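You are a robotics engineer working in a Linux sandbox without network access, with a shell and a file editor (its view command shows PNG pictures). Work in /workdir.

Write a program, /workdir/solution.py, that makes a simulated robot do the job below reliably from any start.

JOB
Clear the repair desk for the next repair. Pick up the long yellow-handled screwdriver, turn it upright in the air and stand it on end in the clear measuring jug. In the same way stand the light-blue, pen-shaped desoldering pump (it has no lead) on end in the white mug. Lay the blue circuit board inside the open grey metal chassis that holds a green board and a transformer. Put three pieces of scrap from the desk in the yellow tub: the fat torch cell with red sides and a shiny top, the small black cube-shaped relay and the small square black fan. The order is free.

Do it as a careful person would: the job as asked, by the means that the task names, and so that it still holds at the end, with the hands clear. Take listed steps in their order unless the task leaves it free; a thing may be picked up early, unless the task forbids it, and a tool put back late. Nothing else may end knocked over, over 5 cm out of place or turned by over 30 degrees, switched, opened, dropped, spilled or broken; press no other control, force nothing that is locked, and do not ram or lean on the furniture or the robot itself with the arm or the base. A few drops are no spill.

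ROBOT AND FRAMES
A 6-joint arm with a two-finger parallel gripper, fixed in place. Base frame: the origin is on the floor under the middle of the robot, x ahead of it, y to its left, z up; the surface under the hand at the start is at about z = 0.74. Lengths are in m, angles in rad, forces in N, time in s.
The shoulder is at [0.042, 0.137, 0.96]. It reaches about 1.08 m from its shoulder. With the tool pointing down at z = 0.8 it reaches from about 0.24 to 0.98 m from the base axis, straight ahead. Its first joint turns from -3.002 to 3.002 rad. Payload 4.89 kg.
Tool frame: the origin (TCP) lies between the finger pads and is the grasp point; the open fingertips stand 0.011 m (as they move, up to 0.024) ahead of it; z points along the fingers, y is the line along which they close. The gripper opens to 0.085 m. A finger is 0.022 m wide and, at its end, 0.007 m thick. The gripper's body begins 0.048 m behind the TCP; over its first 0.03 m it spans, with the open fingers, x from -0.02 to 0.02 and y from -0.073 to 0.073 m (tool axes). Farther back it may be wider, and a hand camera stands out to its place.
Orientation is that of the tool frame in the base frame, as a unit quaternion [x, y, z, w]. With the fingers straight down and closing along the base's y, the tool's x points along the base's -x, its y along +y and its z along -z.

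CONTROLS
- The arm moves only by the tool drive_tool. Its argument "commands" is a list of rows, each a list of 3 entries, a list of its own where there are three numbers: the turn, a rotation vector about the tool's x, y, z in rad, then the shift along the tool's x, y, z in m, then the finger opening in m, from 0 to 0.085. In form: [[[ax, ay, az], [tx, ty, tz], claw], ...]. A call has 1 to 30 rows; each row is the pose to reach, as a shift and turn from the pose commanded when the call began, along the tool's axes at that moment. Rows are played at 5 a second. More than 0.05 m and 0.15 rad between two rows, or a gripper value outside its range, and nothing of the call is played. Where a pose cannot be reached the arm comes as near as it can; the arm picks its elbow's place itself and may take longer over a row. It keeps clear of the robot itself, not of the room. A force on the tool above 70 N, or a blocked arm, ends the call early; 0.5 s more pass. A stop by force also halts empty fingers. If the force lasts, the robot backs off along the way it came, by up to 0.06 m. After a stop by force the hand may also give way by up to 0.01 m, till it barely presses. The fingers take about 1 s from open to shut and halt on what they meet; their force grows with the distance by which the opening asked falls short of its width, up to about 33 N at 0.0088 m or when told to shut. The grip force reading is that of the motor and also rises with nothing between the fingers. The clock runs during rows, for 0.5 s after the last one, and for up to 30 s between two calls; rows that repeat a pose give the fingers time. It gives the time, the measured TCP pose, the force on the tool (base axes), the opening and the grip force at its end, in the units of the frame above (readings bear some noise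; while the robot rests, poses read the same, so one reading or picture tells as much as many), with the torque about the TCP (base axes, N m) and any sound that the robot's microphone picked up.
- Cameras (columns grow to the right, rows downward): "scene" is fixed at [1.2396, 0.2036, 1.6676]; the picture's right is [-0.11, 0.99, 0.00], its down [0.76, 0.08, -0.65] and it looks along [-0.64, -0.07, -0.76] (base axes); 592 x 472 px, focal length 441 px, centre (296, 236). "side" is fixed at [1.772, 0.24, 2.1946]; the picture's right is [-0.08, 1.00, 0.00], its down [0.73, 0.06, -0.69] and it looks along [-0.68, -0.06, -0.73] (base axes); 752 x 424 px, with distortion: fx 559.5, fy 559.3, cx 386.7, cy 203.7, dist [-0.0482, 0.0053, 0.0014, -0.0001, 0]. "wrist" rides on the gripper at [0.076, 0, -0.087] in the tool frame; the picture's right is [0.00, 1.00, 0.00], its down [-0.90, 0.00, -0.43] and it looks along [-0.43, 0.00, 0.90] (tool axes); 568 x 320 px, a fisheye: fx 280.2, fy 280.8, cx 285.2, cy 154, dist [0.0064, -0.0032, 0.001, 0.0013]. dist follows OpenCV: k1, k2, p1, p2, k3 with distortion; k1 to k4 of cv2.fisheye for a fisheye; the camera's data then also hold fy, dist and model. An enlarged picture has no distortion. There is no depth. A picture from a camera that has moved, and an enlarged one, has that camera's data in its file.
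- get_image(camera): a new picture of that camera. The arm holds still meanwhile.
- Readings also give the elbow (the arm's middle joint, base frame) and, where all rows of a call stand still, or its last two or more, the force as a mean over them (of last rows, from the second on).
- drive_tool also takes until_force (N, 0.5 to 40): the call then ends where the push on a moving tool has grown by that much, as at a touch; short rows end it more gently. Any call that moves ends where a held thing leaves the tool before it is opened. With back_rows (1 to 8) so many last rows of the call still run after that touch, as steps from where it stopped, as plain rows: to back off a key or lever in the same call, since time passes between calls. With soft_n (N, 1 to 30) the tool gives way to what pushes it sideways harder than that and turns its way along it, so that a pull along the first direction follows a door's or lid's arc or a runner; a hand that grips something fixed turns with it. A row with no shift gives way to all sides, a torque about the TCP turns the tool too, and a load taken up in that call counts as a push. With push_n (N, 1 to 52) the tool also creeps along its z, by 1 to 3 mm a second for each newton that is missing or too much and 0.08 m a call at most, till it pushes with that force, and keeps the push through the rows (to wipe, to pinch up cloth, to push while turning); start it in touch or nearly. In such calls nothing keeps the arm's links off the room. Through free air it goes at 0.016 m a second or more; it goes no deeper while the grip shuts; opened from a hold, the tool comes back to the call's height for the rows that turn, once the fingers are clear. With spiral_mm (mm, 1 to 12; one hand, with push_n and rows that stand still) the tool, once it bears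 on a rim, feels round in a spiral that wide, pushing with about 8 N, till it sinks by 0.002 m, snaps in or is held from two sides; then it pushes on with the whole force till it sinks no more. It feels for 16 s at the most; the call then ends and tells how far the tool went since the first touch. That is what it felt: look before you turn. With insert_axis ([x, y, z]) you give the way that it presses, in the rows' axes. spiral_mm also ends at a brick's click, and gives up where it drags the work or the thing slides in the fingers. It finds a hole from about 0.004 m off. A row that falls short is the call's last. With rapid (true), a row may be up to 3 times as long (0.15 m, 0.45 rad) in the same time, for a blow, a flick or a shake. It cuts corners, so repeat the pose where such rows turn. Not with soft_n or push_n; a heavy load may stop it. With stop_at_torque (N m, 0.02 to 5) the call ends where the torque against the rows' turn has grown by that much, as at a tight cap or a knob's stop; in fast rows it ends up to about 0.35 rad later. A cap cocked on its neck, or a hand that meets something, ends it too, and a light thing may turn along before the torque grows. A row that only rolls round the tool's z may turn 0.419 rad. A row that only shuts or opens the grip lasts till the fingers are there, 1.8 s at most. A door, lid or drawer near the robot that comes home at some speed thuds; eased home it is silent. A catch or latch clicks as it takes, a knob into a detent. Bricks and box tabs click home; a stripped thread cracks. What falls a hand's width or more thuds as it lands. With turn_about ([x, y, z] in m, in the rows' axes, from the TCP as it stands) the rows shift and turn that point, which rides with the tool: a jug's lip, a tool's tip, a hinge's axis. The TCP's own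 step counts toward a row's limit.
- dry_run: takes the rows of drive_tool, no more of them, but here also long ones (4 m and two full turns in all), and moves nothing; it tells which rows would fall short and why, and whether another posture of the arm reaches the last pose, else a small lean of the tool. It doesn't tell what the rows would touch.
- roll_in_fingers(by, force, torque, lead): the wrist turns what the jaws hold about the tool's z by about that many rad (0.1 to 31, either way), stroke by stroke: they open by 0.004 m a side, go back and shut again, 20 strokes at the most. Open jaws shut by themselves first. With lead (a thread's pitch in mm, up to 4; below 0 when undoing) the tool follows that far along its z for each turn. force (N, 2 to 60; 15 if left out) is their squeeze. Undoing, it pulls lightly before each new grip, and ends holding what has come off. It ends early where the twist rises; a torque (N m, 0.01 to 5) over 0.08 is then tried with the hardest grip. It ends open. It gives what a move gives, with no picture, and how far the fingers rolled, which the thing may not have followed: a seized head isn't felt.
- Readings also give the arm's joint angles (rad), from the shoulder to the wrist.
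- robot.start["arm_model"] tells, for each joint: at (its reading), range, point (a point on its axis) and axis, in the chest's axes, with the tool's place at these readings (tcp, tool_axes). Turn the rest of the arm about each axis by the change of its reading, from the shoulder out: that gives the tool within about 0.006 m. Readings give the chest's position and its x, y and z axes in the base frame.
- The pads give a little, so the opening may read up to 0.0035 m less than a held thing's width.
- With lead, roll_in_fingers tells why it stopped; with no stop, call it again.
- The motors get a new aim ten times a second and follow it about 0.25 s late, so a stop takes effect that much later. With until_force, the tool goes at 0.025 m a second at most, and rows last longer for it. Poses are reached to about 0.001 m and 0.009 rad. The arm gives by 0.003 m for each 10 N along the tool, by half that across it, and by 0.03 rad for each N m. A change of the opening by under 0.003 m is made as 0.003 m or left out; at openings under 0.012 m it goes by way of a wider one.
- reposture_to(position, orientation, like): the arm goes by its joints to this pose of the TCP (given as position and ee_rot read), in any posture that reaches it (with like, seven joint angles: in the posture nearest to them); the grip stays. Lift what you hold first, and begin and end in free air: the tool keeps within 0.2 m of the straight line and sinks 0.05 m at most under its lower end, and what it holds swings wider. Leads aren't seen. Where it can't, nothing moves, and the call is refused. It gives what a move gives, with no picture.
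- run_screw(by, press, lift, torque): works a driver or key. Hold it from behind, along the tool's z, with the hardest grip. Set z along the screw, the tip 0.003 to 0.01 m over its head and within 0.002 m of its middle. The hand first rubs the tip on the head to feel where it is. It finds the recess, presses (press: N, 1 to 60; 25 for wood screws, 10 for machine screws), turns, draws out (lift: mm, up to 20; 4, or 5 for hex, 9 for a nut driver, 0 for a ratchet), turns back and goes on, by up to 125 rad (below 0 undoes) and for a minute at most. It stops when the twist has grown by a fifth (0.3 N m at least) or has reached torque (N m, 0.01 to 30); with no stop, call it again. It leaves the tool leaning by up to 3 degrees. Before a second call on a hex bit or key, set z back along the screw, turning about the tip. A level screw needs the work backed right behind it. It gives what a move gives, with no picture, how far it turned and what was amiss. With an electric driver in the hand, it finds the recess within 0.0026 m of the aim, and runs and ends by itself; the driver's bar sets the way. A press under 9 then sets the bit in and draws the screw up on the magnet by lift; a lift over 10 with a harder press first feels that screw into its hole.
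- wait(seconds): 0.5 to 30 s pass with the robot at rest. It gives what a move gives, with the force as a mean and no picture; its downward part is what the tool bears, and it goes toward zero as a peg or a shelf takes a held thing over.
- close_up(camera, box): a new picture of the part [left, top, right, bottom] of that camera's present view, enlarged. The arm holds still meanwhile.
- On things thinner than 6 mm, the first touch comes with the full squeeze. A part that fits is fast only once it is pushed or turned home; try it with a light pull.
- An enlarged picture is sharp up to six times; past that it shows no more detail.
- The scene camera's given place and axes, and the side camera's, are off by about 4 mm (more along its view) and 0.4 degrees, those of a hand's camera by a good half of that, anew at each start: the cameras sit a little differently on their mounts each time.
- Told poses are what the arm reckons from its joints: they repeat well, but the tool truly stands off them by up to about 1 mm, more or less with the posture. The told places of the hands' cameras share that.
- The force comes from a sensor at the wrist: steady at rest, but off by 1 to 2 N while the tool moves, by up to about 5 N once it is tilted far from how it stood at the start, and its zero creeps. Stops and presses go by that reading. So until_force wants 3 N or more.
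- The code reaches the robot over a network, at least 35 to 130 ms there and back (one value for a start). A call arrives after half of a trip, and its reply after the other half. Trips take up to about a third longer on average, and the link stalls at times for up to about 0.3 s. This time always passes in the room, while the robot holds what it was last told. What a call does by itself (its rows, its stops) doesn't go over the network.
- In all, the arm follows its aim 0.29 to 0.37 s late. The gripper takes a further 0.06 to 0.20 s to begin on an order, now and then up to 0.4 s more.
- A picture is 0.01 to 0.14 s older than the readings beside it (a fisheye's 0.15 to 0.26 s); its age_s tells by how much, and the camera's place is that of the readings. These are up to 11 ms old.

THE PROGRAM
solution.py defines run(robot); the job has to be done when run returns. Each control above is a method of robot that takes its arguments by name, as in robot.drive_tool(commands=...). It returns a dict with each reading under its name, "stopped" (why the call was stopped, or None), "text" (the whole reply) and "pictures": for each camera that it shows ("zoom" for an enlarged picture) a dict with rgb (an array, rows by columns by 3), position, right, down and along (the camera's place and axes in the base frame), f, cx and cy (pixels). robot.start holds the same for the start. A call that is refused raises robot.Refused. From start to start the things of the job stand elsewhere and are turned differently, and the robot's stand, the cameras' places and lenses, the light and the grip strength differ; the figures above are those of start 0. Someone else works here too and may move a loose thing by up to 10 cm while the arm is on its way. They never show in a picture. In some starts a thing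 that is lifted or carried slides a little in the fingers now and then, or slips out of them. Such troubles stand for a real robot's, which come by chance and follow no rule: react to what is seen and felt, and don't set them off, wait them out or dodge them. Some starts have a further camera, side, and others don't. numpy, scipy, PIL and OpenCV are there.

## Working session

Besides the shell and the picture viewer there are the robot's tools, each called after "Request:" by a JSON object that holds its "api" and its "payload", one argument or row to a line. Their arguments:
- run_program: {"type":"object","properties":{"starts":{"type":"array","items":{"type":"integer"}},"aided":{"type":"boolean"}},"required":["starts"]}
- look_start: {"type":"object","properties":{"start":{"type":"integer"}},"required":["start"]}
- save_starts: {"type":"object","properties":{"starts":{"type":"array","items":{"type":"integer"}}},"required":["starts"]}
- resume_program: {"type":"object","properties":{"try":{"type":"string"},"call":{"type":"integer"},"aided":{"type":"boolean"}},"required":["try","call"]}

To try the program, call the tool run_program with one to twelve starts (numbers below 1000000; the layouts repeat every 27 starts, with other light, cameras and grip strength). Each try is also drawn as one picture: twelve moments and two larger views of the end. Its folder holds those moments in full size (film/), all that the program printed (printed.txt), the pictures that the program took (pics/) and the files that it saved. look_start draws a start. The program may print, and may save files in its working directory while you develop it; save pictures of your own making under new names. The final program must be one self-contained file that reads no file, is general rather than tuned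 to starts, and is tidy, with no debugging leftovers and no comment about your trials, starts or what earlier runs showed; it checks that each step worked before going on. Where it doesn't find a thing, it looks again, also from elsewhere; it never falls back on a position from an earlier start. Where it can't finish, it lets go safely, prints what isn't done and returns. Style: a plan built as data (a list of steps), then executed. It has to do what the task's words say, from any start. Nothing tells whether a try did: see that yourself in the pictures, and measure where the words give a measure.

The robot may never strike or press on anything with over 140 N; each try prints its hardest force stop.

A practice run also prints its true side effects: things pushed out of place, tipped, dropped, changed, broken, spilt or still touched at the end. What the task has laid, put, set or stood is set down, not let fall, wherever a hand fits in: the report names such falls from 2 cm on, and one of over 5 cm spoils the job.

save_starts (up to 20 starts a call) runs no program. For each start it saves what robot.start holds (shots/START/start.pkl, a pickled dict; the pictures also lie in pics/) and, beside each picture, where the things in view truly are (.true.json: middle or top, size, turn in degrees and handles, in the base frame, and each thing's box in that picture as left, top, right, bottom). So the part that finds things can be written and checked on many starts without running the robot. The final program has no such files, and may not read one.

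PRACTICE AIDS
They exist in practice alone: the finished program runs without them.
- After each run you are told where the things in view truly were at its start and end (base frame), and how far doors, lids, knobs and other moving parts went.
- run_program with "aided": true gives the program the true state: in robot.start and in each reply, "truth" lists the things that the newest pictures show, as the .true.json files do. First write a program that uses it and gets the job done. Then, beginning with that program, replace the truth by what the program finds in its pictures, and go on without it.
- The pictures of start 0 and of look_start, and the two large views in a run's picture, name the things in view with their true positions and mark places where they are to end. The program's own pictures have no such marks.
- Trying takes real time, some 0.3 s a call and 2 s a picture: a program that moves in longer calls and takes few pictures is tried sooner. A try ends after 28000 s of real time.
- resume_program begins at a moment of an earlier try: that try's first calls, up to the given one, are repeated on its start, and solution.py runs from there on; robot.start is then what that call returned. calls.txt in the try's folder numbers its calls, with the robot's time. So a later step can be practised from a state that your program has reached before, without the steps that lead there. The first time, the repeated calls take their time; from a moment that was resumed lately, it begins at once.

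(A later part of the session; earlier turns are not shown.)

```bash
cd /workdir && cat src/d_shapes.py src/e_plan.py
```

```text
@dataclass
class Grip:
    """A way to hold a thing: the point between the pads, the width there and the hand's turns about the thing's z."""
    spot: tuple
    width: float
    yaws: tuple = (0.0,)
    lowest: float = 0.004
    pitch: float = 0.0
    strictness: float = 0.8
    cost: float = 0.0


class Shape:
    """A thing as a set of parts, the first of them its main body, with grips to carry it by and to slide it by."""

    def __init__(self, *parts, symmetry=1, clear=False, floor=0.0, grips=(), slides=()):
        self.parts, self.symmetry, self.clear, self.floor = parts, symmetry, clear, floor
        self.grips, self.slides = grips, slides
        self.corners = np.concatenate([np.concatenate(part.outline()) for part in parts])
        self.middle = (self.corners.min(0) + self.corners.max(0)) / 2
        self.half = np.ptp(self.corners, axis=0) / 2
        self.radius = length(self.half)
        edges, faces, drawn = [], [(np.zeros(3), np.zeros(3), 0)], [part for part in parts if part.weight]
        for part in drawn:
            own_edges, own_faces = part.samples()
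            beside = np.array([point + 0.001 * second for point, _, _, second, _, _ in own_edges])
            gaps = np.min([other.distance(beside) for other in drawn], 0)
            edges += [edge for edge, gap in zip(own_edges, gaps) if gap > 0.0007 and part.lid != 'print']
            faces += own_faces
        self.edges, self.faces = ([np.array(column) for column in zip(*rows)] for rows in (edges, faces))

    @cached_property
    def rim(self):
        """The top edge of the main body alone."""
        rim = Shape(self.parts[0])
        rim.edges = [column[rim.edges[3][:, 2] > 0.99] for column in rim.edges]
        return rim

    @cached_property
    def skin(self):
        """Points, about 8 mm apart, along all edges."""
        rings = [part.outline() for part in self.parts]
        points = np.concatenate([np.linspace(a, b, 30).reshape(-1, 3) for foot, top in rings
                                 for a, b in ((foot, np.roll(foot, 1, 0)), (top, np.roll(top, 1, 0)), (foot, top))])
        return points[np.unique(np.round(points / 0.008), axis=0, return_index=True)[1]]


def lying(height):
    """The frame of a round part that lies along x."""
    return at(0, 0, height) @ turn('y', np.pi / 2)


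def pressed(height):
    """The grip that only presses on a thing's top."""
    return (Grip((0, 0, height + 0.003), 0.0, ANY_YAW, lowest=height - 0.003),)


ACROSS, ANY_YAW = (np.pi / 2,), round_angles(24)[:12]
SHAPES = {
    'lamp': Shape(
        Part(0.066, (0.245, 0.277), 'yellow', top=0.0625, rounding=1),
        Part(0.0625, (0.277, 0.303), 'yellow', top=0.051, rounding=1),
        Part(0.051, (0.303, 0.329), 'yellow', top=0.035, rounding=1),
        Part(0.035, (0.329, 0.394), 'yellow', top=0.027, rounding=1),
        Part(0.06, (0.245, 0.33), rounding=1, weight=0),
        Part(0.012, (0.394, 0.43), rounding=1, weight=0),
        Part((0.035, 0.03), (0.03, 0.36), top=(0.09, 0.13), frame=lying(0.365), weight=0), symmetry=0),
    'steam cleaner': Shape(
        Part((0.097, 0.067), (0, 0.25), 'slate', top=(0.083, 0.057), rounding=1),
        Part((0.083, 0.057), (0.25, 0.322), 'slate', top=(0.05, 0.035), rounding=1),
        Part((0.028, 0.07), (0.04, 0.2), weight=0),
        Part((0.035, 0.018), (0.06, 0.3), frame=at(0.11, 0), weight=0), symmetry=2),
    'cabinet': Shape(
        Part((0.15, 0.0665), (0, 0.304), 'wood'),
        Part((0.327, 0.0665), (0, 0.304), 'wood', frame=at(0.477, 0), weight=0.25),
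        Part((0.45, 0.085), (0.14, 0.34), frame=at(0.327, 0), weight=0)),
    'tub': Shape(
        Part((0.062, 0.047), (0, 0.08), 'yellow', top=(0.065, 0.05), rounding=0.2, wall=0.003),
        symmetry=2, floor=0.004, grips=(Grip((0, 0, 0.03), 0.06, ANY_YAW, lowest=0.02, strictness=20),),
        slides=[Grip((side * x, side * y, 0.072), 0.003, (yaw,), lowest=0.06)
                for x, y, yaw in ((0.0635, 0, np.pi / 2), (0, 0.0485, 0)) for side in (-1, 1)]),
    'chassis': Shape(
        Part((0.065, 0.06), (0.008, 0.01), 'green', frame=at(-0.05, -0.018)),
        Part((0.0015, 0.1), (0, 0.047), 'slate', frame=at(-0.1285, 0)),
        Part((0.0015, 0.1), (0, 0.047), 'slate', frame=at(0.1285, 0)),
        Part((0.127, 0.003), (0, 0.047), 'slate', frame=at(0, 0.096)),
        Part((0.035, 0.0145), (0.004, 0.064), 'slate', frame=at(0.074, 0.032)),
        Part((0.024, 0.031), (0.012, 0.052), frame=at(0.073, 0.031), weight=0),
        Part((0.049, 0.02), (0, 0.008), frame=at(0.074, 0.032), weight=0),
        Part((0.055, 0.04), (0.01, 0.024), frame=at(-0.051, -0.017), weight=0),
        *[Part(0.0045, (0, 0.04), 'slate', frame=at(x, -0.094)) for x in (-0.11, -0.06, 0.018, 0.097)], floor=0.003),
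    'mug': Shape(
        Part(0.038, (0, 0.095), top=0.039, rounding=1, wall=0.004),
        Part(0.035, (0.094, 0.095), rounding=1, wall=0.0001, weight=0.5),
        Part((0.004, 0.007), (0.034, 0.066), frame=at(0.071, 0)),
        Part((0.015, 0.007), (0.072, 0.08), frame=at(0.054, 0), weight=3),
        Part((0.02, 0.008), (0.018, 0.083), frame=at(0.057, 0), weight=0), floor=0.007),
    'jug': Shape(
        Part(0.047, (0, 0.145), top=0.059, rounding=1, wall=0.003),
        Part(0.045, (0.001, 0.004), rounding=1, wall=0.0001),
        Part((0.006, 0.011), (0.026, 0.135), frame=at(0.094, 0)),
        Part((0.02, 0.011), (0.125, 0.138), frame=at(0.077, 0)),
        Part((0.002, 0.004), (0.11, 0.145), top=(0.008, 0.02), frame=at(-0.063, 0), weight=0),
        clear=True, floor=0.004),
    'board': Shape(
        Part((0.0405, 0.034), (0, 0.002), 'blue'),
        Part((0.007, 0.009), (0.002, 0.015), 'slate', frame=at(0.027, 0.014)),
        Part((0.0025, 0.0085), (0.002, 0.012), lid='white', frame=at(-0.0285, -0.001), weight=2),
        Part((0.0345, 0.029), (0.002, 0.015), weight=0),
        grips=(Grip((0, 0, 0.009), 0.058), Grip((0, 0, 0.009), 0.069, ACROSS, cost=0.3)), slides=pressed(0.015)),
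    'fan': Shape(
        Part(0.029, (0, 0.02), 'black', rounding=1),
        Part(0.009, (0.018, 0.0205), lid='white', rounding=1, weight=3),
        *[Part(0.004, (0, 0.02), 'black', frame=at(x, y)) for x in (-0.026, 0.026) for y in (-0.026, 0.026)],
        symmetry=4, grips=(Grip((0, 0, 0.014), 0.059, (0.0, np.pi / 2), lowest=0.009),), slides=pressed(0.02)),
    'relay': Shape(
        Part((0.0145, 0.011), (0, 0.024), 'black', lid='slate'),
        Part((0.009, 0.0055), (0.023, 0.024), lid='print', weight=3),
        Part((0.022, 0.002), (0.002, 0.004), weight=0), symmetry=2,
        grips=(Grip((0, 0, 0.015), 0.022, lowest=0.007), Grip((0, 0, 0.015), 0.029, ACROSS, lowest=0.008, cost=0.1)),
        slides=(Grip((0, 0, 0.015), 0.03, ANY_YAW, lowest=0.007),)),
    'cell': Shape(
        Part(0.0165, (0, 0.0585), 'red', lid='white', rounding=1),
        Part(0.0045, (0.0585, 0.0615), rounding=1), symmetry=0,
        grips=(Grip((0, 0, 0.047), 0.033, round_angles(16)[:8], lowest=0.033),)),
    'screwdriver': Shape(
        Part(0.0113, (-0.101, -0.01), 'yellow', rounding=1, frame=lying(0.0105)),
        Part(0.003, (-0.01, 0.101), rounding=1, frame=lying(0.0105)),
        grips=[Grip((x - 0.079, 0, 0.0105), 0.023, lowest=0.003, pitch=0.8, cost=20 * x) for x in (0, 0.02)],
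        slides=(Grip((-0.025, 0, 0.0105), 0.023, lowest=0.003), Grip((0.03, 0, 0.0105), 0.006, lowest=0.002))),
    'pump': Shape(
        Part(0.0095, (-0.06, 0.06), 'cyan', rounding=1, frame=lying(0.0095)),
        Part(0.005, (-0.09, -0.06), 'black', rounding=1, frame=lying(0.0095)),
        Part(0.003, (0.06, 0.09), 'white', rounding=1, frame=lying(0.0095)),
        grips=[Grip((x - 0.04, 0, 0.0095), 0.019, lowest=0.003, pitch=0.8, cost=20 * x) for x in (0, 0.02)],
        slides=[Grip((x, 0, 0.0095), 0.019, lowest=0.003) for x in (0.0, 0.045)]),
}
FIXTURES = ('lamp', 'steam cleaner', 'cabinet')
TOPPLED = {
    'cell': [Shape(Part(0.0165, (-0.03, 0.03), 'red', lid='white', rounding=1, frame=lying(0.0165)), symmetry=2,
                   grips=(Grip((0, 0, 0.0165), 0.033, lowest=0.009),))],
    'relay': [Shape(Part((0.0145, 0.0115), (0, 0.023), 'black', lid='slate'), symmetry=2, grips=SHAPES['relay'].grips[:1])],
    'board': [Shape(Part((0.0405, 0.034), (0.013, 0.015), 'blue'), Part((0.0345, 0.029), (0, 0.013), weight=0),
                    symmetry=2, grips=(Grip((0, 0, 0.013), 0.068),))],
}
PADS = Shape(*[Part((0.011, 0.0185), span, rounding=0.23, frame=at(0, 0, fingertip(OPEN) - 0.0185) @ turn('x', side))
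               for side in (-np.pi / 2, np.pi / 2) for span in ((0.0425, 0.0441), (0.0441, 0.0492))])


# ---------------------------------------------------------------- keeping clear

FAR = 0.06
STAND = [Part((0.145, 0.175), (0.7, 0.8), frame=pose((0.015, -0.045, 0))),
         Part(0.07, (0.8, 1.03), rounding=1, frame=pose((0.06, 0, 0)))]
MAST = Part(0.035, (0.8, 2.5), rounding=1, frame=pose((-0.09, -0.17, 0)))


class Room:
    """What is known of the desk: where each thing stands, and the low clutter between them."""

    def __init__(self):
        self.shapes, self.where, self.inside, self.upset, self.clutter = dict(SHAPES), {}, {}, set(), None

    def solids(self, without=()):
        return [(self.shapes[name], frame) for name, frame in self.where.items() if name not in without]

    def in_front(self, name, eye):
        """The solids that stand between the eye and a thing."""
        rays = np.linspace(placed(self.where[name], self.shapes[name].corners), eye, 40).reshape(-1, 3)
        return [(shape, frame) for shape, frame in self.solids((name, *self.contents(name)))
                if np.all(np.abs(placed(inverse(frame), rays) - shape.middle) < shape.half, 1).any()
                and not (shape.floor and name in self.upset)]

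    def contents(self, name):
        return [thing for thing, container in self.inside.items() if container == name]

    def move(self, name, frame):
        """Note a thing's new place, turned as little as its symmetry allows; what is in it goes along."""
        old = self.where.get(name, frame)
        alike = frame @ turn('z', round_angles(max(1, self.shapes[name].symmetry)))
        self.where[name] = alike[np.argmax(alike[:, :3, 0] @ old[:3, 0])]
        for thing in self.contents(name):
            self.where[thing] = self.where[name] @ inverse(old) @ self.where[thing]

    def distance(self, points, radii=0.0, without=()):
        """Distance from spheres to the nearest thing or clutter, up to FAR."""
        radii = np.broadcast_to(radii, points.shape[:-1]).ravel()
        flat = points.reshape(-1, 3)
        gaps = np.full(len(flat), FAR)
        for shape, frame in self.solids(without):
            local = placed(inverse(frame), flat)
            near = np.flatnonzero(np.all(np.abs(local - shape.middle) < shape.half + (radii + gaps)[:, None], 1))
            for part in shape.parts if len(near) else ():
                gaps[near] = np.minimum(gaps[near], part.distance(local[near]) - radii[near])
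        if self.clutter is not None and 'clutter' not in without:
            gaps = np.minimum(gaps, self.clutter.distance(flat) - radii)
        return gaps.reshape(points.shape[:-1])

    def clearance(self, joints, hand, without=(), on_purpose=False):
        """The least gap for each posture; on_purpose lets the fingers and their load come down to the desk."""
        joints = np.atleast_2d(joints)
        least = np.full(len(joints), -1.0)
        valid = ~np.isnan(joints[:, 0])
        if valid.any():
            body = body_spheres(joints[valid], hand)
            centres, radii = body[..., :3], body[..., 3]
            gaps = np.minimum(self.distance(centres, radii, without), MAST.distance(centres) - radii)
            over_desk = np.where(on_purpose & (radii < 0.015), FAR, centres[..., 2] - radii - DESK)
            least[valid] = np.minimum(np.minimum(gaps, over_desk).min(1), own_clearance(body, len(hand)))
        return least


def body_spheres(joints, hand):
    """The arm's spheres followed by those of the hand, in the base frame."""
    centres = placed(tool_pose(joints), hand[:, :3])
    radii = np.broadcast_to(hand[:, 3:], centres.shape[:-1] + (1,))
    return np.concatenate([link_spheres(joints), np.concatenate([centres, radii], -1)], -2)


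def own_clearance(body, hand_count):
    """The least gap from the hand and wrist to the robot's stand, upper arm and forearm."""
    def gap(a, b):
        squares = (a[..., :3] ** 2).sum(-1)[:, :, None] + (b[..., :3] ** 2).sum(-1)[:, None]
        spans = np.sqrt(np.maximum(squares - 2 * a[..., :3] @ np.swapaxes(b[..., :3], 1, 2), 0))
        return (spans - a[:, :, None, 3] - b[:, None, :, 3]).min((1, 2))

    outer, hand = body[:, 24::2], body[:, -hand_count::2]
    gaps = [(part.distance(outer[..., :3]) - outer[..., 3]).min(1) - 0.015 for part in STAND]
    return np.min(gaps + [gap(outer, body[:, :10]) - 0.01, gap(hand, body[:, 12:24]) + 0.02], 0)


def joint_line(start, end, step=0.012):
    """Postures from start (left out) to end, about step apart at the hand."""
    return np.linspace(start, end, int(np.ceil(joint_span(start, end) / step)) + 2)[1:]


def joint_span(start, end):
    return length((end - start) * (0.8, 0.8, 0.55, 0.3, 0.3, 0.15))


def find_route(room, start, goal, hand):
    """Postures from start to goal, high over the loose things, whose straight joint-space links keep clear; or None."""
    ends = np.array([start, goal])
    at_ends = room.clearance(ends, hand)

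    def free_part(a, b, margin):
        line = joint_line(a, b)
        eased = np.minimum(0.8 * at_ends, at_ends - 0.002) + 0.06 * joint_span(ends, line[:, None])
        clear = room.clearance(line, hand) > np.minimum(margin, eased.min(1))
        return (line, True) if clear.all() else (line[:max(0, np.argmin(clear) - 1)], False)

    def wander(node):
        tool = tool_pose(node)
        shift = RANDOM.normal(0, 0.06, 3) + 0.2 * RANDOM.random(2) ** 2 @ (UP, -tool[:3, 2])
        return joints_for(pose(shift) @ tool @ twisted(RANDOM.normal(0, RANDOM.choice([0.1, 0.3]), 3)))

    def raised(node):
        tool = tool_pose(node)
        rise, inward = DESK + 0.19 - placed(tool, hand[:, :3])[:, 2].min(), unit((SHOULDER - tool[:3, 3]) * (1, 1, 0))
        if rise > 0.02 and length(np.diff(tool_pose(ends)[:, :2, 3], axis=0)) > 0.12:
            for lifted in joints_for(pose(rise * (UP + np.outer((0, 0.5, 1), inward))) @ tool):
                if lifted[2] > 0.35 and free_part(node, lifted, 0.035)[1]:
                    return lifted
        return node

    def grow(margin, tries):
        trees = [[[first]], [[last]]]
        for k in range(tries):
            tree, other = trees[k % 2], trees[1 - k % 2]
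            branch = tree[RANDOM.integers(len(tree))]
            target = wander(branch[-1]) if RANDOM.random() < 0.75 else other[RANDOM.integers(len(other))][-1]
            line = [] if np.isnan(target[0]) else free_part(branch[-1], target, margin)[0]
            if len(line) > 1:
                tree.append(branch + [line[-1]])
                nearest = min(other, key=lambda b: joint_span(b[-1], line[-1]) * RANDOM.uniform(0.5, 1))
                if free_part(line[-1], nearest[-1], margin)[1]:
                    return (tree[-1] + nearest[::-1])[::1 - 2 * (k % 2)]
        return None

    first, last = raised(start), raised(goal)
    for margin, tries in ((0.035, 120), (0.02, 200), (0.008, 400), (0.003, 600)):
        route = [first, last] if free_part(first, last, margin)[1] else grow(margin, tries)
        if route:
            short = [0]
            while short[-1] < len(route) - 1:
                here = short[-1]
                short.append(next((k for k in range(len(route) - 1, here + 1, -1)
                                   if free_part(route[here], route[k], margin)[1]), here + 1))
            return [start] * (first is not start) + [route[k] for k in short] + [goal] * (last is not goal)
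    return None
```

```bash
cd /workdir && cat src/g_vision.py src/h_find.py
```

```text
# ---------------------------------------------------------------- seeing

class View:
    """An enlarged picture with its camera; the robot's own body, given as spheres, is masked out."""

    def __init__(self, shot, body):
        self.rgb = shot['rgb']
        axes = Rotation.from_matrix(np.stack([shot['right'], shot['down'], shot['along']], -1)).as_matrix()
        self.frame = pose(shot['position'], axes)
        self.focus = shot['f']
        self.lens = np.array([[self.focus, 0, shot['cx'] - 0.5], [0, self.focus, shot['cy'] - 0.5], [0, 0, 1]])
        self.free = self.beside_robot = np.pad(np.ones(np.array(self.rgb.shape[:2]) - 4, np.uint8), 2)
        depths = placed(inverse(self.frame), body[:, :3])[:, 2]
        for spot, radius, depth in zip(self.pixels(body[:, :3]), body[:, 3], depths):
            if depth > 0.045:
                cv2.circle(self.free, (int(spot[0]), int(spot[1])), int(1.2 * self.focus * (radius + 0.003) / depth), 0, -1)

    @property
    def eye(self):
        return self.frame[:3, 3]

    def pixels(self, points, frames=np.eye(4)):
        """Where points, given in these frames, lie in the picture."""
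        lens = (self.lens @ (inverse(self.frame) @ frames)[..., :3, :]).astype(np.float32)
        spots = np.asarray(points, np.float32) @ np.swapaxes(lens[..., :3], -1, -2) + lens[..., None, :, 3]
        return np.where(spots[..., 2:] > 0.02, spots[..., :2] / np.maximum(spots[..., 2:], 0.02), np.float32(-1))

    def cover(self, solids):
        """The pixels that these solids, each a shape and its frame, cover."""
        covered = np.zeros_like(self.beside_robot)
        for shape, frame in solids:
            points = shape.edges[0]
            points = points[placed(inverse(self.frame) @ frame, points)[:, 2] > 0.03]
            if len(points):
                cv2.fillConvexPoly(covered, cv2.convexHull(self.pixels(points, frame).astype(np.int32)), 1)
        return covered

    def without(self, solids, openings=()):
        """This view, from now on leaving out what these solids hide, other than through their openings."""
        hidden = self.cover([(shape, frame) for shape, frame in solids if not shape.clear]) > self.cover(openings)
        self.free = self.beside_robot > hidden
        return self

    def cells(self, pixels):
        """Row and column indices of pixels, those outside the picture moved onto its border."""
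        return tuple(np.clip(pixels[..., 1 - k] + 0.5, 0, self.free.shape[k] - 1).astype(int) for k in (0, 1))

    @cached_property
    def colours(self):
        """How far each pixel shows each of COLOURS, from 0 to 255."""
        smooth = cv2.GaussianBlur(self.rgb.astype(np.float32) / 255, (0, 0), 0.8)
        hue, saturation, value = cv2.split(cv2.cvtColor(smooth, cv2.COLOR_RGB2HSV))
        chroma = saturation * value
        grey = ramp(chroma, 0.12, 0.07)
        strokes = cv2.morphologyEx(np.sqrt(value), cv2.MORPH_TOPHAT, np.ones((7, 7)))

        def tint(middle, spread, pale, full):
            off = np.abs((hue - middle + 180) % 360 - 180)
            return ramp(off, spread + 5, spread - 2) * ramp(saturation, pale, full) * ramp(chroma, 0.05, 0.1)

        maps = [0 * hue, tint(53, 10, 0.3, 0.48), tint(43, 12, 0.08, 0.16) * ramp(saturation, 0.52, 0.42),
                tint(140, 25, 0.15, 0.3), tint(192, 10, 0.36, 0.48), tint(223, 11, 0.18, 0.4), tint(353, 13, 0.25, 0.42),
                grey * ramp(value, 0.58, 0.4), grey * (0.3 * ramp(value, 0.55, 0.4) + 0.7 * ramp(value, 0.38, 0.24)),
                ramp(value, 0.45, 0.65) * ramp(saturation, 0.25, 0.15),
                grey * ramp(cv2.dilate(strokes, np.ones((3, 3))), 0.03, 0.13)]
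        return (255 * np.stack(maps, -1)).astype(np.uint8)

    @cached_property
    def edges(self):
        """Thin edges as the cosine and sine of twice their direction, in a pyramid of growing blur."""
        smooth = cv2.GaussianBlur(np.sqrt(self.rgb.astype(np.float32) + 20), (0, 0), 1.0)
        dx, dy = (cv2.Scharr(smooth, -1, *order) / 32 for order in ((1, 0), (0, 1)))
        double = np.stack([(dy * dy - dx * dx).mean(-1), (-2 * dx * dy).mean(-1)], -1)
        size = np.sqrt(length(double))
        normal = np.arctan2(-double[..., 1], -double[..., 0]) / 2
        rows, columns = np.indices(size.shape, np.float32)
        sides = [cv2.remap(size, columns + way * np.cos(normal), rows + way * np.sin(normal), cv2.INTER_LINEAR)
                 for way in (-1, 1)]
        grain = np.percentile(size, 30) + 0.004
        strength = (size >= np.maximum(*sides)) * (0.7 * ramp(size, 1.5 * grain, 4 * grain) + 0.3 * ramp(size, 0, 0.6))
        levels = [cv2.GaussianBlur((unit(double) * strength[..., None]).astype(np.float32), (0, 0), 1.2) * 2.9]
        while len(levels) < 6:
            levels.append(cv2.GaussianBlur(cv2.pyrDown(levels[-1]), (0, 0), 0.9) * 2)
        return levels

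    def agreement(self, shape, frames, blur):
        """For each frame: how well the shape's edges and its colours match the picture, and how much of it is in sight."""
        point, run, first, second, crease, colour = shape.edges
        eyes = placed(inverse(frames), self.eye)
        facing = [eyes @ normal.T > (point * normal).sum(-1) for normal in (first, second)]
        outline = facing[0] != facing[1]
        shown = np.where(outline, 1, crease * (facing[0] | shape.clear)).astype(np.float32)
        some = shown.any(0)
        spots = self.pixels(point[some], frames)
        along = self.pixels((point + run)[some], frames) - spots
        extent = length(along) + 1e-6
        weight = shown[:, some] * extent * self.free[self.cells(spots)]
        level = int(np.clip(np.round(np.log2(blur * self.focus / length(eyes - shape.middle).mean() / 1.2)), 0, 5))
        found = cv2.remap(self.edges[level], spots / 2 ** level, None, cv2.INTER_LINEAR)
        x, y = along[..., 0], along[..., 1]
        match = np.clip((found[..., 0] * (x * x - y * y) + found[..., 1] * 2 * x * y) / extent ** 2, -0.3, 1.1)
        in_sight = mean_of(weight > 0, shown[:, some] * length(run[some]))

        outside = self.cells(self.pixels((point + max(0.003, blur) * unit(first + second))[some], frames))
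        spilt = mean_of(self.colours[(*outside, colour[some])], weight * (outline & (colour > 0))[:, some])
        point, area, colour = shape.faces
        inside = self.cells(self.pixels(point, frames))
        area = np.maximum(eyes @ area.T - (point * area).sum(-1), 0) * self.free[inside]
        return mean_of(match, weight), (mean_of(self.colours[(*inside, colour)], area) - 0.7 * spilt) / 255, in_sight


# ---------------------------------------------------------------- finding things

def score(shape, views, frames, blur, least_sight=0.3):
    """The match of the shape at each of some frames that lie close together, over all views; 1 would be perfect."""
    total, sights = np.zeros(len(frames)), 0.0
    for view in views:
        if view.free[view.cells(view.pixels(shape.edges[0], frames[:4]))].any():
            edges, colours, in_sight = view.agreement(shape, frames, blur)
            total += in_sight * (0.55 * edges + 0.45 * colours if shape.parts[0].colour else 1.25 * edges)
            sights += in_sight
    return total / (np.maximum(sights, least_sight) + 0.08 * len(views))


def climb(judge, frame, spread, radius, finest, count=40):
    """Move the frame to where judge(frames, blur) is highest; spread gives the doubt along and about its own axes."""
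    spread, centre, lever = np.array(spread, float), np.zeros(6), np.r_[1, 1, 1, [0.5 * radius] * 3]

    def moved(steps):
        return frame @ pose(steps[..., :3]) @ twisted(steps[..., 3:])

    size = (spread * lever).max()
    while size > 0.3 * finest:
        steps = RANDOM.normal(size=(count // 2, 6)) * np.minimum(spread, size / lever)
        steps = centre + np.concatenate([steps, -steps])
        marks = judge(moved(steps), max(finest, min(0.6 * size, 0.2 * radius)))
        centre = np.average(steps[np.argsort(marks)[-4:]], 0, (1, 2, 4, 8))
        size *= 0.72
    return moved(centre), judge(moved(centre)[None], finest)[0]


def fit(shape, views, frame, doubt, finest):
    """The best frame on the desk near this one, however it is turned, and its score."""
    judge = partial(score, shape, views, least_sight=0.9)
    found = climb(judge, frame, (doubt, doubt, 0, 0, 0, 0.25 * bool(shape.symmetry)), shape.radius, finest)
    if not shape.symmetry:
        return found
    turned = found[0] @ turn('z', round_angles(72)[4:72 // shape.symmetry - 3])
    other = turned[judge(turned, 0.003).argmax()]
    return max(found, climb(judge, other, (0.006, 0.006, 0, 0, 0, 0.1), shape.radius, finest), key=itemgetter(1))


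def likely_spots(shape, views, ground, count):
    """The best places, in a grid of desk points (NaN where barred), for the middle of the shape's main body."""
    body, inside = shape.parts[0], ~np.isnan(ground[..., 0])
    points, votes, sights = ground[inside], np.zeros(inside.sum()), np.zeros(inside.sum())
    foot, top = (ring[:, 2].mean() for ring in body.outline())
    for view in views:
        cells = view.cells(view.pixels(points + (0.7 * top + 0.3 * foot) * UP))
        if body.colour:
            votes += view.colours[(*cells, COLOURS.index(body.colour))] / 255 * view.free[cells]
            sights += view.free[cells]
            continue
        near = np.flatnonzero(view.free[cells])
        for some in np.array_split(near, 1 + len(near) // 2000) if len(near) else ():
            edges, _, in_sight = view.agreement(shape.rim, pose(points[some]), 0.004)
            votes[some] += edges * in_sight
            sights[some] += in_sight
    marks = np.zeros(inside.shape)
    marks[inside] = votes / (sights + 0.2 + 0.08 * len(views))
    if body.colour:
        size = 0.6 * body.top.min() / GRID
        marks = ndimage.gaussian_filter(marks, size) - 0.7 * ndimage.gaussian_filter(marks, 3 * size)
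    peaks = inside & (marks > 0.01 + 0.25 * marks.max()) & (marks == ndimage.maximum_filter(marks, 5))
    return ground[peaks][np.argsort(-marks[peaks])[:count]]


def search(shape, views, ground, finest):
    """The frames on the desk where the shape matches best, with their scores, the best first."""
    body, steps = np.concatenate(shape.parts[0].outline()), np.linspace(-0.45, 0.45, 7) if shape.parts[0].colour else [0]
    x, y, yaw = combinations(steps, steps, round_angles(24)[:24 // shape.symmetry] if shape.symmetry else [0])
    offsets = turn('z', yaw) @ pose(np.c_[x, y, 0 * x] * np.ptp(body, axis=0) - body.mean(0) * (1, 1, 0))
    guesses = []
    for spot in (np.nanmean(ground, (0, 1)), *likely_spots(shape, views, ground, 40 if shape.radius < 0.05 else 8)):
        marks = score(shape, views, pose(spot) @ offsets, 0.002 + 0.04 * shape.radius, 0.9)
        guesses += [(pose(spot) @ offsets[k], marks[k]) for k in np.argsort(-marks)[:1 + int(shape.radius / 0.07)]]
    guesses = sorted(guesses, key=itemgetter(1), reverse=True)[:6]
    found = [fit(shape, views, frame, 0.003 + 0.08 * shape.radius, finest)
             for frame, mark in guesses if mark > 0.6 * guesses[0][1]]
    return sorted(found, key=itemgetter(1), reverse=True)


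class Desk:
    """The part of the desk top that lies within the arm's reach, told from the floor by its colour."""

    def __init__(self, views):
        x, y = np.meshgrid(*[np.arange(-1.3, 1.4, GRID)] * 2, indexing='ij')
        self.points, votes = np.stack([x, y, 0 * x + DESK], -1), np.zeros(x.shape)
        for view in views:
            cells = view.cells(view.pixels(self.points))
            red, _, blue = np.moveaxis(cv2.blur(view.rgb, (5, 5))[cells], -1, 0)
            votes += view.beside_robot[cells] * np.where(blue > 0.92 * red, blue > 85, -0.5)
        near = (length(self.points[..., :2] - SHOULDER[:2]) < 1.1) & (STAND[0].distance(self.points) > 0.08)
        plain = ndimage.binary_opening(near & (votes > 0), np.ones((7, 7)))
        patches = ndimage.label(ndimage.binary_dilation(plain, iterations=8))[0] * plain
        largest = np.argwhere(patches == 1 + np.bincount(patches.ravel(), minlength=2)[1:].argmax())
        if not len(largest):
            raise Setback('the desk is not to be seen')
        hull = cv2.fillConvexPoly(np.zeros(x.shape, np.uint8), cv2.convexHull(largest[:, ::-1].astype(np.int32)), 1)
        self.beyond = GRID * (ndimage.distance_transform_edt(hull == 0) - ndimage.distance_transform_edt(hull))
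        self.middle = self.points[self.beyond < 0].mean(0)

    def bears(self, points):
        """Whether all these points lie over the desk."""
        cells = ((points - self.points[0, 0]) / GRID).T[:2]
        return ndimage.map_coordinates(self.beyond, cells, order=0, cval=1.0).max() < 0

    def ground(self, margin, centre=SHOULDER, radius=2.0):
        """The grid points within a margin of the desk and a radius of the centre; NaN between them."""
        inside = (self.beyond < margin) & (length(self.points[..., :2] - centre[:2]) < radius)
        return np.where(inside[..., None], self.points, np.nan)[ndimage.find_objects(inside.astype(int))[0]]


class Clutter:
    """The low things that have no shape of their own here: the space through which no view shows bare desk."""

    def __init__(self, views, desk, solids):
        ground = desk.ground(0.05)
        inside = ~np.isnan(ground[..., 0])
        self.origin = np.nanmin(ground, (0, 1))
        points = ground[inside][:, None] + np.outer(np.arange(20) * GRID, UP)
        votes = sum(self.evidence(view, desk, solids)[view.cells(view.pixels(points))] for view in views)
        filled = np.zeros(inside.shape + (46,), bool)
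        filled[inside, :20] = np.cumprod(votes > 0, 1)
        filled = ndimage.binary_opening(filled, np.ones((2, 2, 1)))
        self.gaps = (GRID * ndimage.distance_transform_edt(~filled)).astype(np.float32)

    @staticmethod
    def evidence(view, desk, solids):
        """For each pixel: 1 where it shows an unknown thing on the desk, below 0 where bare desk, else 0."""
        smooth = cv2.GaussianBlur(np.log(view.rgb.astype(np.float32) + 20), (0, 0), 1.3)
        steep = length(cv2.morphologyEx(smooth, cv2.MORPH_GRADIENT, np.ones((5, 5)))) > 0.12
        tinted = view.colours[..., 1:COLOURS.index('slate')].max(-1) > 128
        patches = ndimage.label(~steep & ~tinted & (view.rgb[..., 2] > 50))[0]
        bare = (patches > 0) & (np.bincount(patches.ravel())[patches] > 4000)
        bare = cv2.erode(cv2.dilate(bare.astype(np.uint8), np.ones((15, 15))), np.ones((7, 7)))
        spots = view.pixels(desk.points[desk.beyond < -0.02]).astype(np.int32)
        spots, on_top = spots[(spots != -1).any(1)], np.zeros_like(bare)
        if len(spots):
            cv2.fillConvexPoly(on_top, cv2.convexHull(spots), 1)
        unknown = cv2.dilate(view.cover(solids), np.ones((17, 17))) == 0
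        return (on_top & view.beside_robot) * np.where(bare, -3, unknown.astype(int))

    def distance(self, points):
        return ndimage.map_coordinates(self.gaps, ((points - self.origin) / GRID).T, order=1, cval=0.2)
```

```bash
cd /workdir && cat src/i_poses.py src/i_zhand.py
```

```text
# ---------------------------------------------------------------- choosing poses

BACK_OFF = 0.07
LEAN = 0.1
NUDGE = 0.038


def with_load(hand, shape, held, margin=0.001):
    """The spheres of the hand and of the thing that it holds."""
    points = placed(held, shape.skin)
    return np.concatenate([hand, np.c_[points, np.full(len(points), margin)]])


def awkwardness(joints):
    """A cost for postures close to a joint's end or to a stretched arm; infinite for those out of reach."""
    spare = np.minimum(joints - JOINT_LOW, JOINT_HIGH - joints)
    cost = ramp(spare, 0.3, 0).max(-1) ** 2 + ramp(np.abs(np.sin(joints[..., 4])), 0.55, 0.3) ** 2
    return np.nan_to_num(cost, nan=np.inf)


def tightness(gaps, wanted):
    return np.maximum(1 - gaps / wanted, 0) ** 2


def survey_postures(desk, count=12):
    """Postures high over the desk from which the hand's camera sees all of it several times."""
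    points = desk.points[::4, ::4][desk.beyond[::4, ::4] < 0]
    outward = unit((points - SHOULDER) * (1, 1, 0))
    points = np.concatenate([points, (points + 0.15 * outward + 0.12 * UP)[length(points - SHOULDER) > 0.75]])
    ring, heading = combinations(np.arange(4), np.radians(np.arange(-130, 131, 10) + RANDOM.uniform(-5, 5)))
    reach, tilt = np.array([0.43, 0.56, 0.66, 0.64])[ring], np.array([-0.42, -0.2, 0.0, 0.3])[ring]
    tools = pose(SHOULDER) @ turn('z', heading) @ at(reach, 0, HIGH - SHOULDER[2]) @ turn('y', np.pi - tilt)
    joints = joints_for(tools)
    free = Room().clearance(joints, hand_spheres(OPEN)) > 0.02
    local = placed(inverse(tools @ CAMERA), points)
    across, down = local[..., 0] / local[..., 2], local[..., 1] / local[..., 2]
    seen = (local[..., 2] > 0) & (np.abs(across) < 0.55) & (down > -0.55) & (down < 0.15)
    wanted, chosen = 1 / (1 + (length(points - points.mean(0)) / 0.5) ** 4), []
    while len(chosen) < count and free.any():
        chosen.append(np.argmax((seen @ wanted + 1) * free))
        wanted[seen[chosen[-1]]] *= 0.45
        free &= length(tools[:, :3, 3] - tools[chosen[-1], :3, 3]) > 0.11
    return joints[sorted(chosen, key=lambda k: heading[k])]


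def look_postures(room, name, joints, hand, earlier):
    """Postures, the best first, that give the hand's camera a clear view of a thing, unlike the earlier views."""
    shape, count = room.shapes[name], 2500
    middle, distance = placed(room.where[name], shape.middle), RANDOM.uniform(0.22, 0.42, count) + shape.radius
    slant, (heading, roll) = RANDOM.uniform(0.1, 0.9, count), RANDOM.uniform(-np.pi, np.pi, (2, count))
    cameras = (pose(middle) @ turn('z', heading) @ turn('y', np.pi - slant) @ at(0, 0, -distance) @ turn('z', roll)
               @ turn('x', RANDOM.uniform(-0.25, -0.12, count)) @ turn('y', RANDOM.normal(0, 0.12, count)))
    postures = joints_for(cameras @ inverse(CAMERA))
    own, aim = placed(inverse(CAMERA), hand[:, :3]), unit(placed(inverse(cameras), middle))
    beside = np.arccos(np.clip(aim @ unit(own).T, -1, 1)) - hand[:, 3] / length(own)
    cost = (0.7 * joint_span(postures, joints) + awkwardness(postures) + np.abs(slant - 0.35) + distance
            + 2 * tightness(beside[:, own[:, 2] > 0.05].min(1), 0.8 * shape.radius / distance) + np.abs(aim[:, 0]))
    for view in earlier:
        cost += 2 * ramp(length(unit(view.eye - middle) - unit(cameras[:, :3, 3] - middle)), 0.6, 0.1)
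    best = np.argsort(cost)[:400]
    rays = middle + (cameras[best, None, :3, 3] - middle) * np.linspace(0.15, 1, 25)[:, None]
    hidden = tightness(room.distance(rays, without=(name, 'clutter', *room.contents(name))).min(1), 0.05)
    gaps = room.clearance(postures[best], hand)
    order = np.argsort(cost[best] + 3 * hidden + 3 * tightness(gaps, 0.045))
    return postures[best[order[gaps[order] > 0.02]]]


@dataclass
class Grasp:
    """The tool's pose in the frame of the thing, and the opening with which it comes."""
    tool: np.ndarray
    width: float
    opening: float
    cost: float


def grasps(room, name, grips, frame):
    """The ways in which the hand can take a thing that lies at this frame, the best first."""
    found = []
    for grip in grips:
        pitches = np.arange(-0.2, 1.11, 0.1) if grip.pitch else np.arange(-1, 1.01, 0.125)
        yaw, pitch, roll, flip = combinations(grip.yaws, pitches, (-0.14, -0.07, 0, 0.07, 0.14), (0, np.pi))
        tools = pose(grip.spot) @ turn('z', yaw) @ turn('x', roll) @ turn('y', np.pi - pitch) @ turn('z', flip)
        x, y, z = np.abs(tools[:, 2, :3].T)
        for play in (0.012, 0.006):
            opening = min(OPEN, grip.width + 2 * play)
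            uneven = y * (opening + grip.width + 0.01) / 2
            lowest = np.maximum(0.003, grip.lowest - uneven)
            bite = (grip.spot[2] - lowest - 0.011 * x - (opening / 2 + 0.005) * y) / z
            cost = grip.cost + grip.strictness * (pitch - grip.pitch) ** 2 + 6 * np.abs(roll) + 40 * (0.012 - play)
            poses, usable = tools @ at(0, 0, bite - fingertip(grip.width)), lowest + uneven < grip.lowest + 0.005
            for back in (0, 0.03, BACK_OFF):
                joints = joints_for(frame @ poses[usable] @ at(0, 0, -back))
                gaps = room.clearance(joints, hand_spheres(opening), (name, 'clutter'), True)
                loose = room.clearance(joints, hand_spheres(opening), room.where, True)
                cost[usable] += awkwardness(joints) / 2 + tightness(gaps, 0.022) + 0.6 * tightness(loose, 0.014)
                usable[usable] = gaps > 0.003
            found += [Grasp(poses[k], grip.width, opening, cost[k]) for k in np.flatnonzero(usable)]
    return sorted(found, key=lambda grasp: grasp.cost)


def trouble(room, name, frame):
    """The cost of the best way to reach a thing that lies at this frame."""
    return min((grasp.cost for grasp in grasps(room, name, room.shapes[name].grips, frame)), default=np.inf)


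def best_slide(room, desk, name, limit, distances, spins):
    """A grasp, the tool's motion and the thing's new frame for the best slide that costs less than the limit."""
    shape, frame, best = room.shapes[name], room.where[name], None
    holds = grasps(room, name, shape.slides, frame)[:30]
    if not holds:
        return None
    tools, pressing = np.array([hold.tool for hold in holds]), np.array([[hold.width == 0] for hold in holds])

    def tools_at(place, share):
        """Fingers that only press on the thing come more upright on the way."""
        return place @ tools @ twisted(0.45 * share * pressing * np.cross(tools[:, 2, :3], UP))

    for way, far, spin in zip(*combinations(round_angles(12), distances, spins)):
        places = between(frame, at(far * np.cos(way), far * np.sin(way)) @ frame @ turn('z', spin), 4)
        swept, ends = placed(places, shape.skin), tools_at(places[-1], 1)
        if room.distance(swept, without=(name, *room.contents(name))).min() < 0.008 or not desk.bears(swept[-1]):
            continue
        gaps = np.min([room.clearance(joints_for(poses), hand_spheres(0.04), (name, 'clutter'), True)
                       for poses in (tools_at(places[1], 0.5), ends, ends @ at(0, 0, -BACK_OFF))], 0)
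        effort = 0.6 * ([hold.cost for hold in holds] + 3 * tightness(gaps, 0.022)) + 3 * far + 0.5 * abs(spin)
        k = effort.argmin()
        if gaps[k] > 0.004 and effort[k] < limit and (cost := effort[k] + trouble(room, name, places[-1])) < limit:
            best, limit = (holds[k], inverse(frame @ tools[k]) @ ends[k], places[-1]), cost
    return best


# ---------------------------------------------------------------- the kinds of step

@dataclass
class Placing:
    """The thing's poses in the frame of its container: over it, down in it, and leant on the rim if it is a rod."""
    over: np.ndarray
    down: np.ndarray
    leant: np.ndarray
    further: float
    cost: float


@dataclass(frozen=True)
class Lay:
    """Lay a thing in an open box; level weighs keeping it level, aside weighs leaving room beside it."""
    thing: str
    into: str
    level: float = 1.0
    aside: float = 0.0
    play = 0.004

    def placing(self, room, held, width, posture):
        """The lowest place in the box to which the hand can lower the thing and where it can open."""
        shape, box, frame = room.shapes[self.thing], room.shapes[self.into], room.where[self.into]
        fingers = hand_spheres(min(OPEN, width + 2 * self.play))
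        hand = with_load(fingers, shape, held, -0.003)

        def judge(spots, _=None, raised=(0, 0.025, 0.055, 0.1)):
            corners = placed(spots, shape.corners)
            low, fall = corners[..., 2].min(1) - box.floor, placed(spots, shape.middle)[:, 2] - box.floor - shape.middle[2]
            cost = (30 * fall + 40 * np.maximum(fall - 0.016, 0) + 300 * np.maximum(-low, 0)
                    + 2 * self.level * (1 - spots[:, 2, 2])
                    + self.aside * (np.minimum(corners[..., 0].max(1), -corners[..., 0].min(1)) / shape.half[0] - 1)
                    + 500 * np.maximum((np.abs(corners[..., :2]) - box.half[:2] + 0.005).max((1, 2)), 0))
            gaps = np.full(len(spots), FAR)
            for height in raised:
                some = gaps > -0.006
                joints = joints_for(frame @ at(0, 0, height) @ spots[some] @ inverse(held))
                gaps[some] = np.minimum(gaps[some], room.clearance(joints, hand, (self.thing,), True) - 0.02 * height)
                cost[some] += np.fmin(awkwardness(joints) + 0.5 * joint_span(joints, posture), 9) / len(raised)
            return -cost - 3 * tightness(gaps, 0.007) - 0.3 * tightness(gaps, 0.02)

        count = 4000
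        level = turn('z', RANDOM.uniform(-np.pi, np.pi, count))
        lean = np.cross((level @ inverse(held))[:, :3, 2], -UP) * RANDOM.uniform(0, 1, (count, 1))
        turned = twisted(lean + RANDOM.normal(0, 0.08, (count, 3))) @ level
        corners = placed(turned, shape.corners)
        x, y = (RANDOM.uniform(0, 1, (count, 2)) * (2 * box.half[:2] - 0.012 - np.ptp(corners[..., :2], axis=1))
                - box.half[:2] + 0.006 - corners[..., :2].min(1)).T
        spots = at(x, y, box.floor - corners[..., 2].min(1) + RANDOM.uniform(0, 0.2, count) ** 2) @ turned
        spots = spots[~np.isnan(joints_for(frame @ spots @ inverse(held))[:, 0])]
        spots = spots[room.distance(placed(frame @ spots, shape.skin), without=(self.thing,)).min(1) > 0.002][:600]
        if not len(spots):
            return None
        spot, mark = max((climb(judge, spot, [0.005] * 3 + [0.12] * 3, 0.08, 0.002, 24)
                          for spot in spots[np.argsort(-judge(spots, raised=(0, 0.055)))[:4]]), key=itemgetter(1))
        lower = joints_for(frame @ at(0, 0, -0.002 * np.arange(1, 8)) @ spot @ inverse(held))
        further = 0.002 * np.cumprod(room.clearance(lower, fingers, (self.thing,), True) > 0.002).sum()
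        return Placing(at(0, 0, 0.1) @ spot, spot, None, further, -mark) if -mark < 8 else None

    def resting_poses(self, room):
        """Poses, in the frame of the box, in which the thing may have come to lie; most near its last known one."""
        box, last = room.shapes[self.into], inverse(room.where[self.into]) @ room.where[self.thing]
        x, y, yaw = (RANDOM.normal(0, (0.03, 0.03, 1.5), (1500, 3)) * RANDOM.uniform(0, 1, (1500, 1)) ** 2).T
        return (at(last[0, 3] + x, last[1, 3] + y, box.floor + RANDOM.choice((0, 0.02), 1500))
                @ turn('z', np.arctan2(last[1, 0], last[0, 0]) + yaw))

    def fulfilled(self, room, poses):
        """Whether the thing, at these poses in the frame of the box, lies down inside it."""
        middle, box = placed(poses, room.shapes[self.thing].middle), room.shapes[self.into]
        return np.all(np.abs(middle[..., :2]) < box.half[:2] - 0.008, -1) & (middle[..., 2] < 1.6 * box.half[2])


@dataclass(frozen=True)
class Stand:
    """Stand a rod, tip down, in a vessel."""
    thing: str
    into: str
    play = 0.009

    def leaning(self, room, spin, lean):
        """Frames at the rod's tip, with z along the rod, in which it stands on the floor and touches the rim."""
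        vessel, rod = room.shapes[self.into], room.shapes[self.thing].parts[0]
        wall = vessel.parts[0]
        aside = np.sign(lean) * (wall.top[0] - wall.wall - rod.foot[0] / np.cos(lean))
        return turn('z', spin) @ at(aside - (wall.span[1] - vessel.floor) * np.tan(lean), 0, vessel.floor) @ turn('y', lean)

    def tip_down(self, room, roll=0.0):
        rod = room.shapes[self.thing]
        return turn('y', np.pi / 2) @ turn('x', roll) @ at(-rod.half[0], 0, -rod.middle[2])

    def placing(self, room, held, width, posture):
        """The best turn of the hand for lowering the rod in the middle of the vessel and leaning it on the rim."""
        vessel, fingers, closing = room.shapes[self.into], hand_spheres(width + 2 * self.play), inverse(held)[:3, 1]
        spin, lean = combinations(round_angles(48), (-LEAN, LEAN))
        tip_down = self.tip_down(room, -np.arctan2(closing[2], closing[1]))
        down, leant = at(0, 0, vessel.floor) @ turn('z', spin) @ tip_down, self.leaning(room, spin, lean) @ tip_down
        over, cost, gaps = at(0, 0, 2 * vessel.half[2] + 0.03) @ down, 0.0, FAR
        for spots, back in ((over, 0), (at(0, 0, vessel.half[2]) @ down, 0), (down, 0), (leant, 0), (leant, BACK_OFF)):
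            joints = joints_for(room.where[self.into] @ spots @ inverse(held) @ at(0, 0, -back))
            gaps = np.minimum(gaps, room.clearance(joints, fingers, (self.thing,)))
            far = room.clearance(joints, fingers, (self.thing, self.into))
            cost = cost + np.fmin(awkwardness(joints) / 3 + 0.04 * joint_span(joints, posture), 9) + 0.3 * tightness(far, 0.045)
        cost += 2 * tightness(gaps, 0.01)
        k = np.argmin(cost)
        return Placing(over[k], down[k], leant[k], 0.012, cost[k]) if gaps[k] > -0.002 else None

    def resting_poses(self, room):
        """Poses, in the frame of the vessel, in which the rod may have come to lean."""
        return self.leaning(room, *combinations(round_angles(60), np.arange(0.05, 0.6, 0.05))) @ self.tip_down(room)

    def fulfilled(self, room, poses):
        """Whether the rod, at these poses in the frame of the vessel, stands inside it."""
        tips = poses @ inverse(self.tip_down(room))
        return (length(tips[..., :3, 3]) < 1.3 * room.shapes[self.into].parts[0].top[0]) & (tips[..., 2, 2] > 0.75)


# ---------------------------------------------------------------- driving the robot

class Hand:
    """The robot's controls, in terms of poses in the base frame; load names what it holds, and held tells how."""

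    def __init__(self, robot, room):
        self.robot, self.room, self.reading = robot, room, robot.start
        self.aim, self.order, self.load, self.held = self.measured, OPEN, None, None

    @property
    def measured(self):
        return pose(self.reading['position'], Rotation.from_quat(self.reading['ee_rot']).as_matrix())

    @property
    def joints(self):
        return np.delete(self.reading['joint angles'], 2)

    @property
    def width(self):
        return float(np.clip(self.reading['grip_width'], 0, OPEN))

    def spheres(self):
        fingers = hand_spheres(self.width)
        return with_load(fingers, self.room.shapes[self.load], self.held) if self.load else fingers

    def carried(self):
        return [(self.room.shapes[self.load], self.measured @ self.held)] if self.load else []

    def call(self, control, **arguments):
        try:
            return getattr(self.robot, control)(**arguments)
        except self.robot.Refused as refusal:
            raise Setback(f'the robot refused: {refusal}') from refusal

    def view(self, camera, box):
        reply = self.call('close_up', camera=camera, box=[int(value) for value in box])
        shot_taken(camera, self, reply)  # DEV
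        return View(reply['pictures']['zoom'], body_spheres(self.joints, hand_spheres(self.width)))

    def drive(self, poses, **options):
        """Play the poses as rows; returns why the robot stopped early, or None."""
        for batch in np.array_split(np.asarray(poses), -(-len(poses) // 30)):
            change = inverse(self.aim) @ batch
            rows = [[vector.tolist(), shift.tolist(), self.order]
                    for vector, shift in zip(turn_vector(change), change[:, :3, 3])]
            self.reading = self.call('drive_tool', commands=rows, **options)
            self.aim, why = batch[-1], self.reading['stopped']
            if why or length(self.aim[:3, 3] - self.measured[:3, 3]) > 0.012:
                self.aim, why = self.measured, why or 'the arm fell short'
                note('stop', self.reading['t'], why[:70], self.reading['contact_force'], self.aim[:3, 3], self.width)  # DEV
                if 'left the tool' in why:
                    self.reading = self.call('wait', seconds=1.0)
            if self.load and self.width < 0.008:
                self.lose_load()
            if why:
                return why
        return None

    def go(self, joints):
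        """Go to a posture by a way that keeps clear of the room, slowing down at each bend."""
        route = None if np.isnan(joints[0]) else find_route(self.room, self.joints, joints, self.spheres())
        if route is None:
            raise Blocked('the arm has no clear way')
        poses = [self.aim]
        for start, end in zip(route, route[1:]):
            line = tool_pose(np.linspace(start, end, 200))
            change = inverse(line[:-1]) @ line[1:]
            rows = np.cumsum(np.maximum(length(change[:, :3, 3]) / 0.04, length(turn_vector(change)) / 0.12) + 1e-6)
            pace = np.clip(np.sqrt(0.5 * np.minimum(rows, rows[-1] - rows)), 0.2, 1)
            clock = np.cumsum(np.diff(rows, prepend=0) / pace)
            shares = np.interp(np.linspace(0, clock[-1], int(clock[-1]) + 2)[1:], clock, np.linspace(0, 1, 200)[1:])
            poses += list(tool_pose(start + shares[:, None] * (end - start)))
        carry_log(self, poses)  # DEV
        why = self.drive(poses[1:] + poses[-1:])
        if why:
            reached = np.abs(np.array(poses) - self.aim).sum((1, 2)).argmin()
            self.glide(poses[max(0, reached - 2)])
            raise Setback(why)

    def glide(self, target, step=0.015, **options):
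        """Go to the target in a straight line."""
        change = inverse(self.aim) @ target
        steps = 1 + int(max(length(change[:3, 3]), length(turn_vector(change)) / 5) / step)
        return self.drive([*between(self.aim, target, steps), target], **options)

    def feel_towards(self, target):
        """Go slowly to the target, or till something is touched; returns how far short of it the hand ended."""
        return length(target[:3, 3] - self.aim[:3, 3]) if self.glide(target, 0.005, until_force=4.0) else 0.0

    def grip(self, width):
        self.order = float(np.clip(width, 0, OPEN))
        self.drive([self.aim] * 2)

    def take(self, name):
        self.load, self.held = name, inverse(self.measured) @ self.room.where.pop(name)
        self.room.inside.pop(name, None)

    def let_go(self, play):
        self.room.where[self.load], self.load = self.measured @ self.held, None
        self.grip(self.width + 2 * play)

    def lose_load(self):
        name, frame, self.load = self.load, self.measured @ self.held, None
        self.room.where[name] = on_desk(*frame[:2, 3], np.arctan2(frame[1, 0], frame[0, 0]))
        self.room.upset.add(name)
        raise Setback(f'the {name} slipped out of the fingers')
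```

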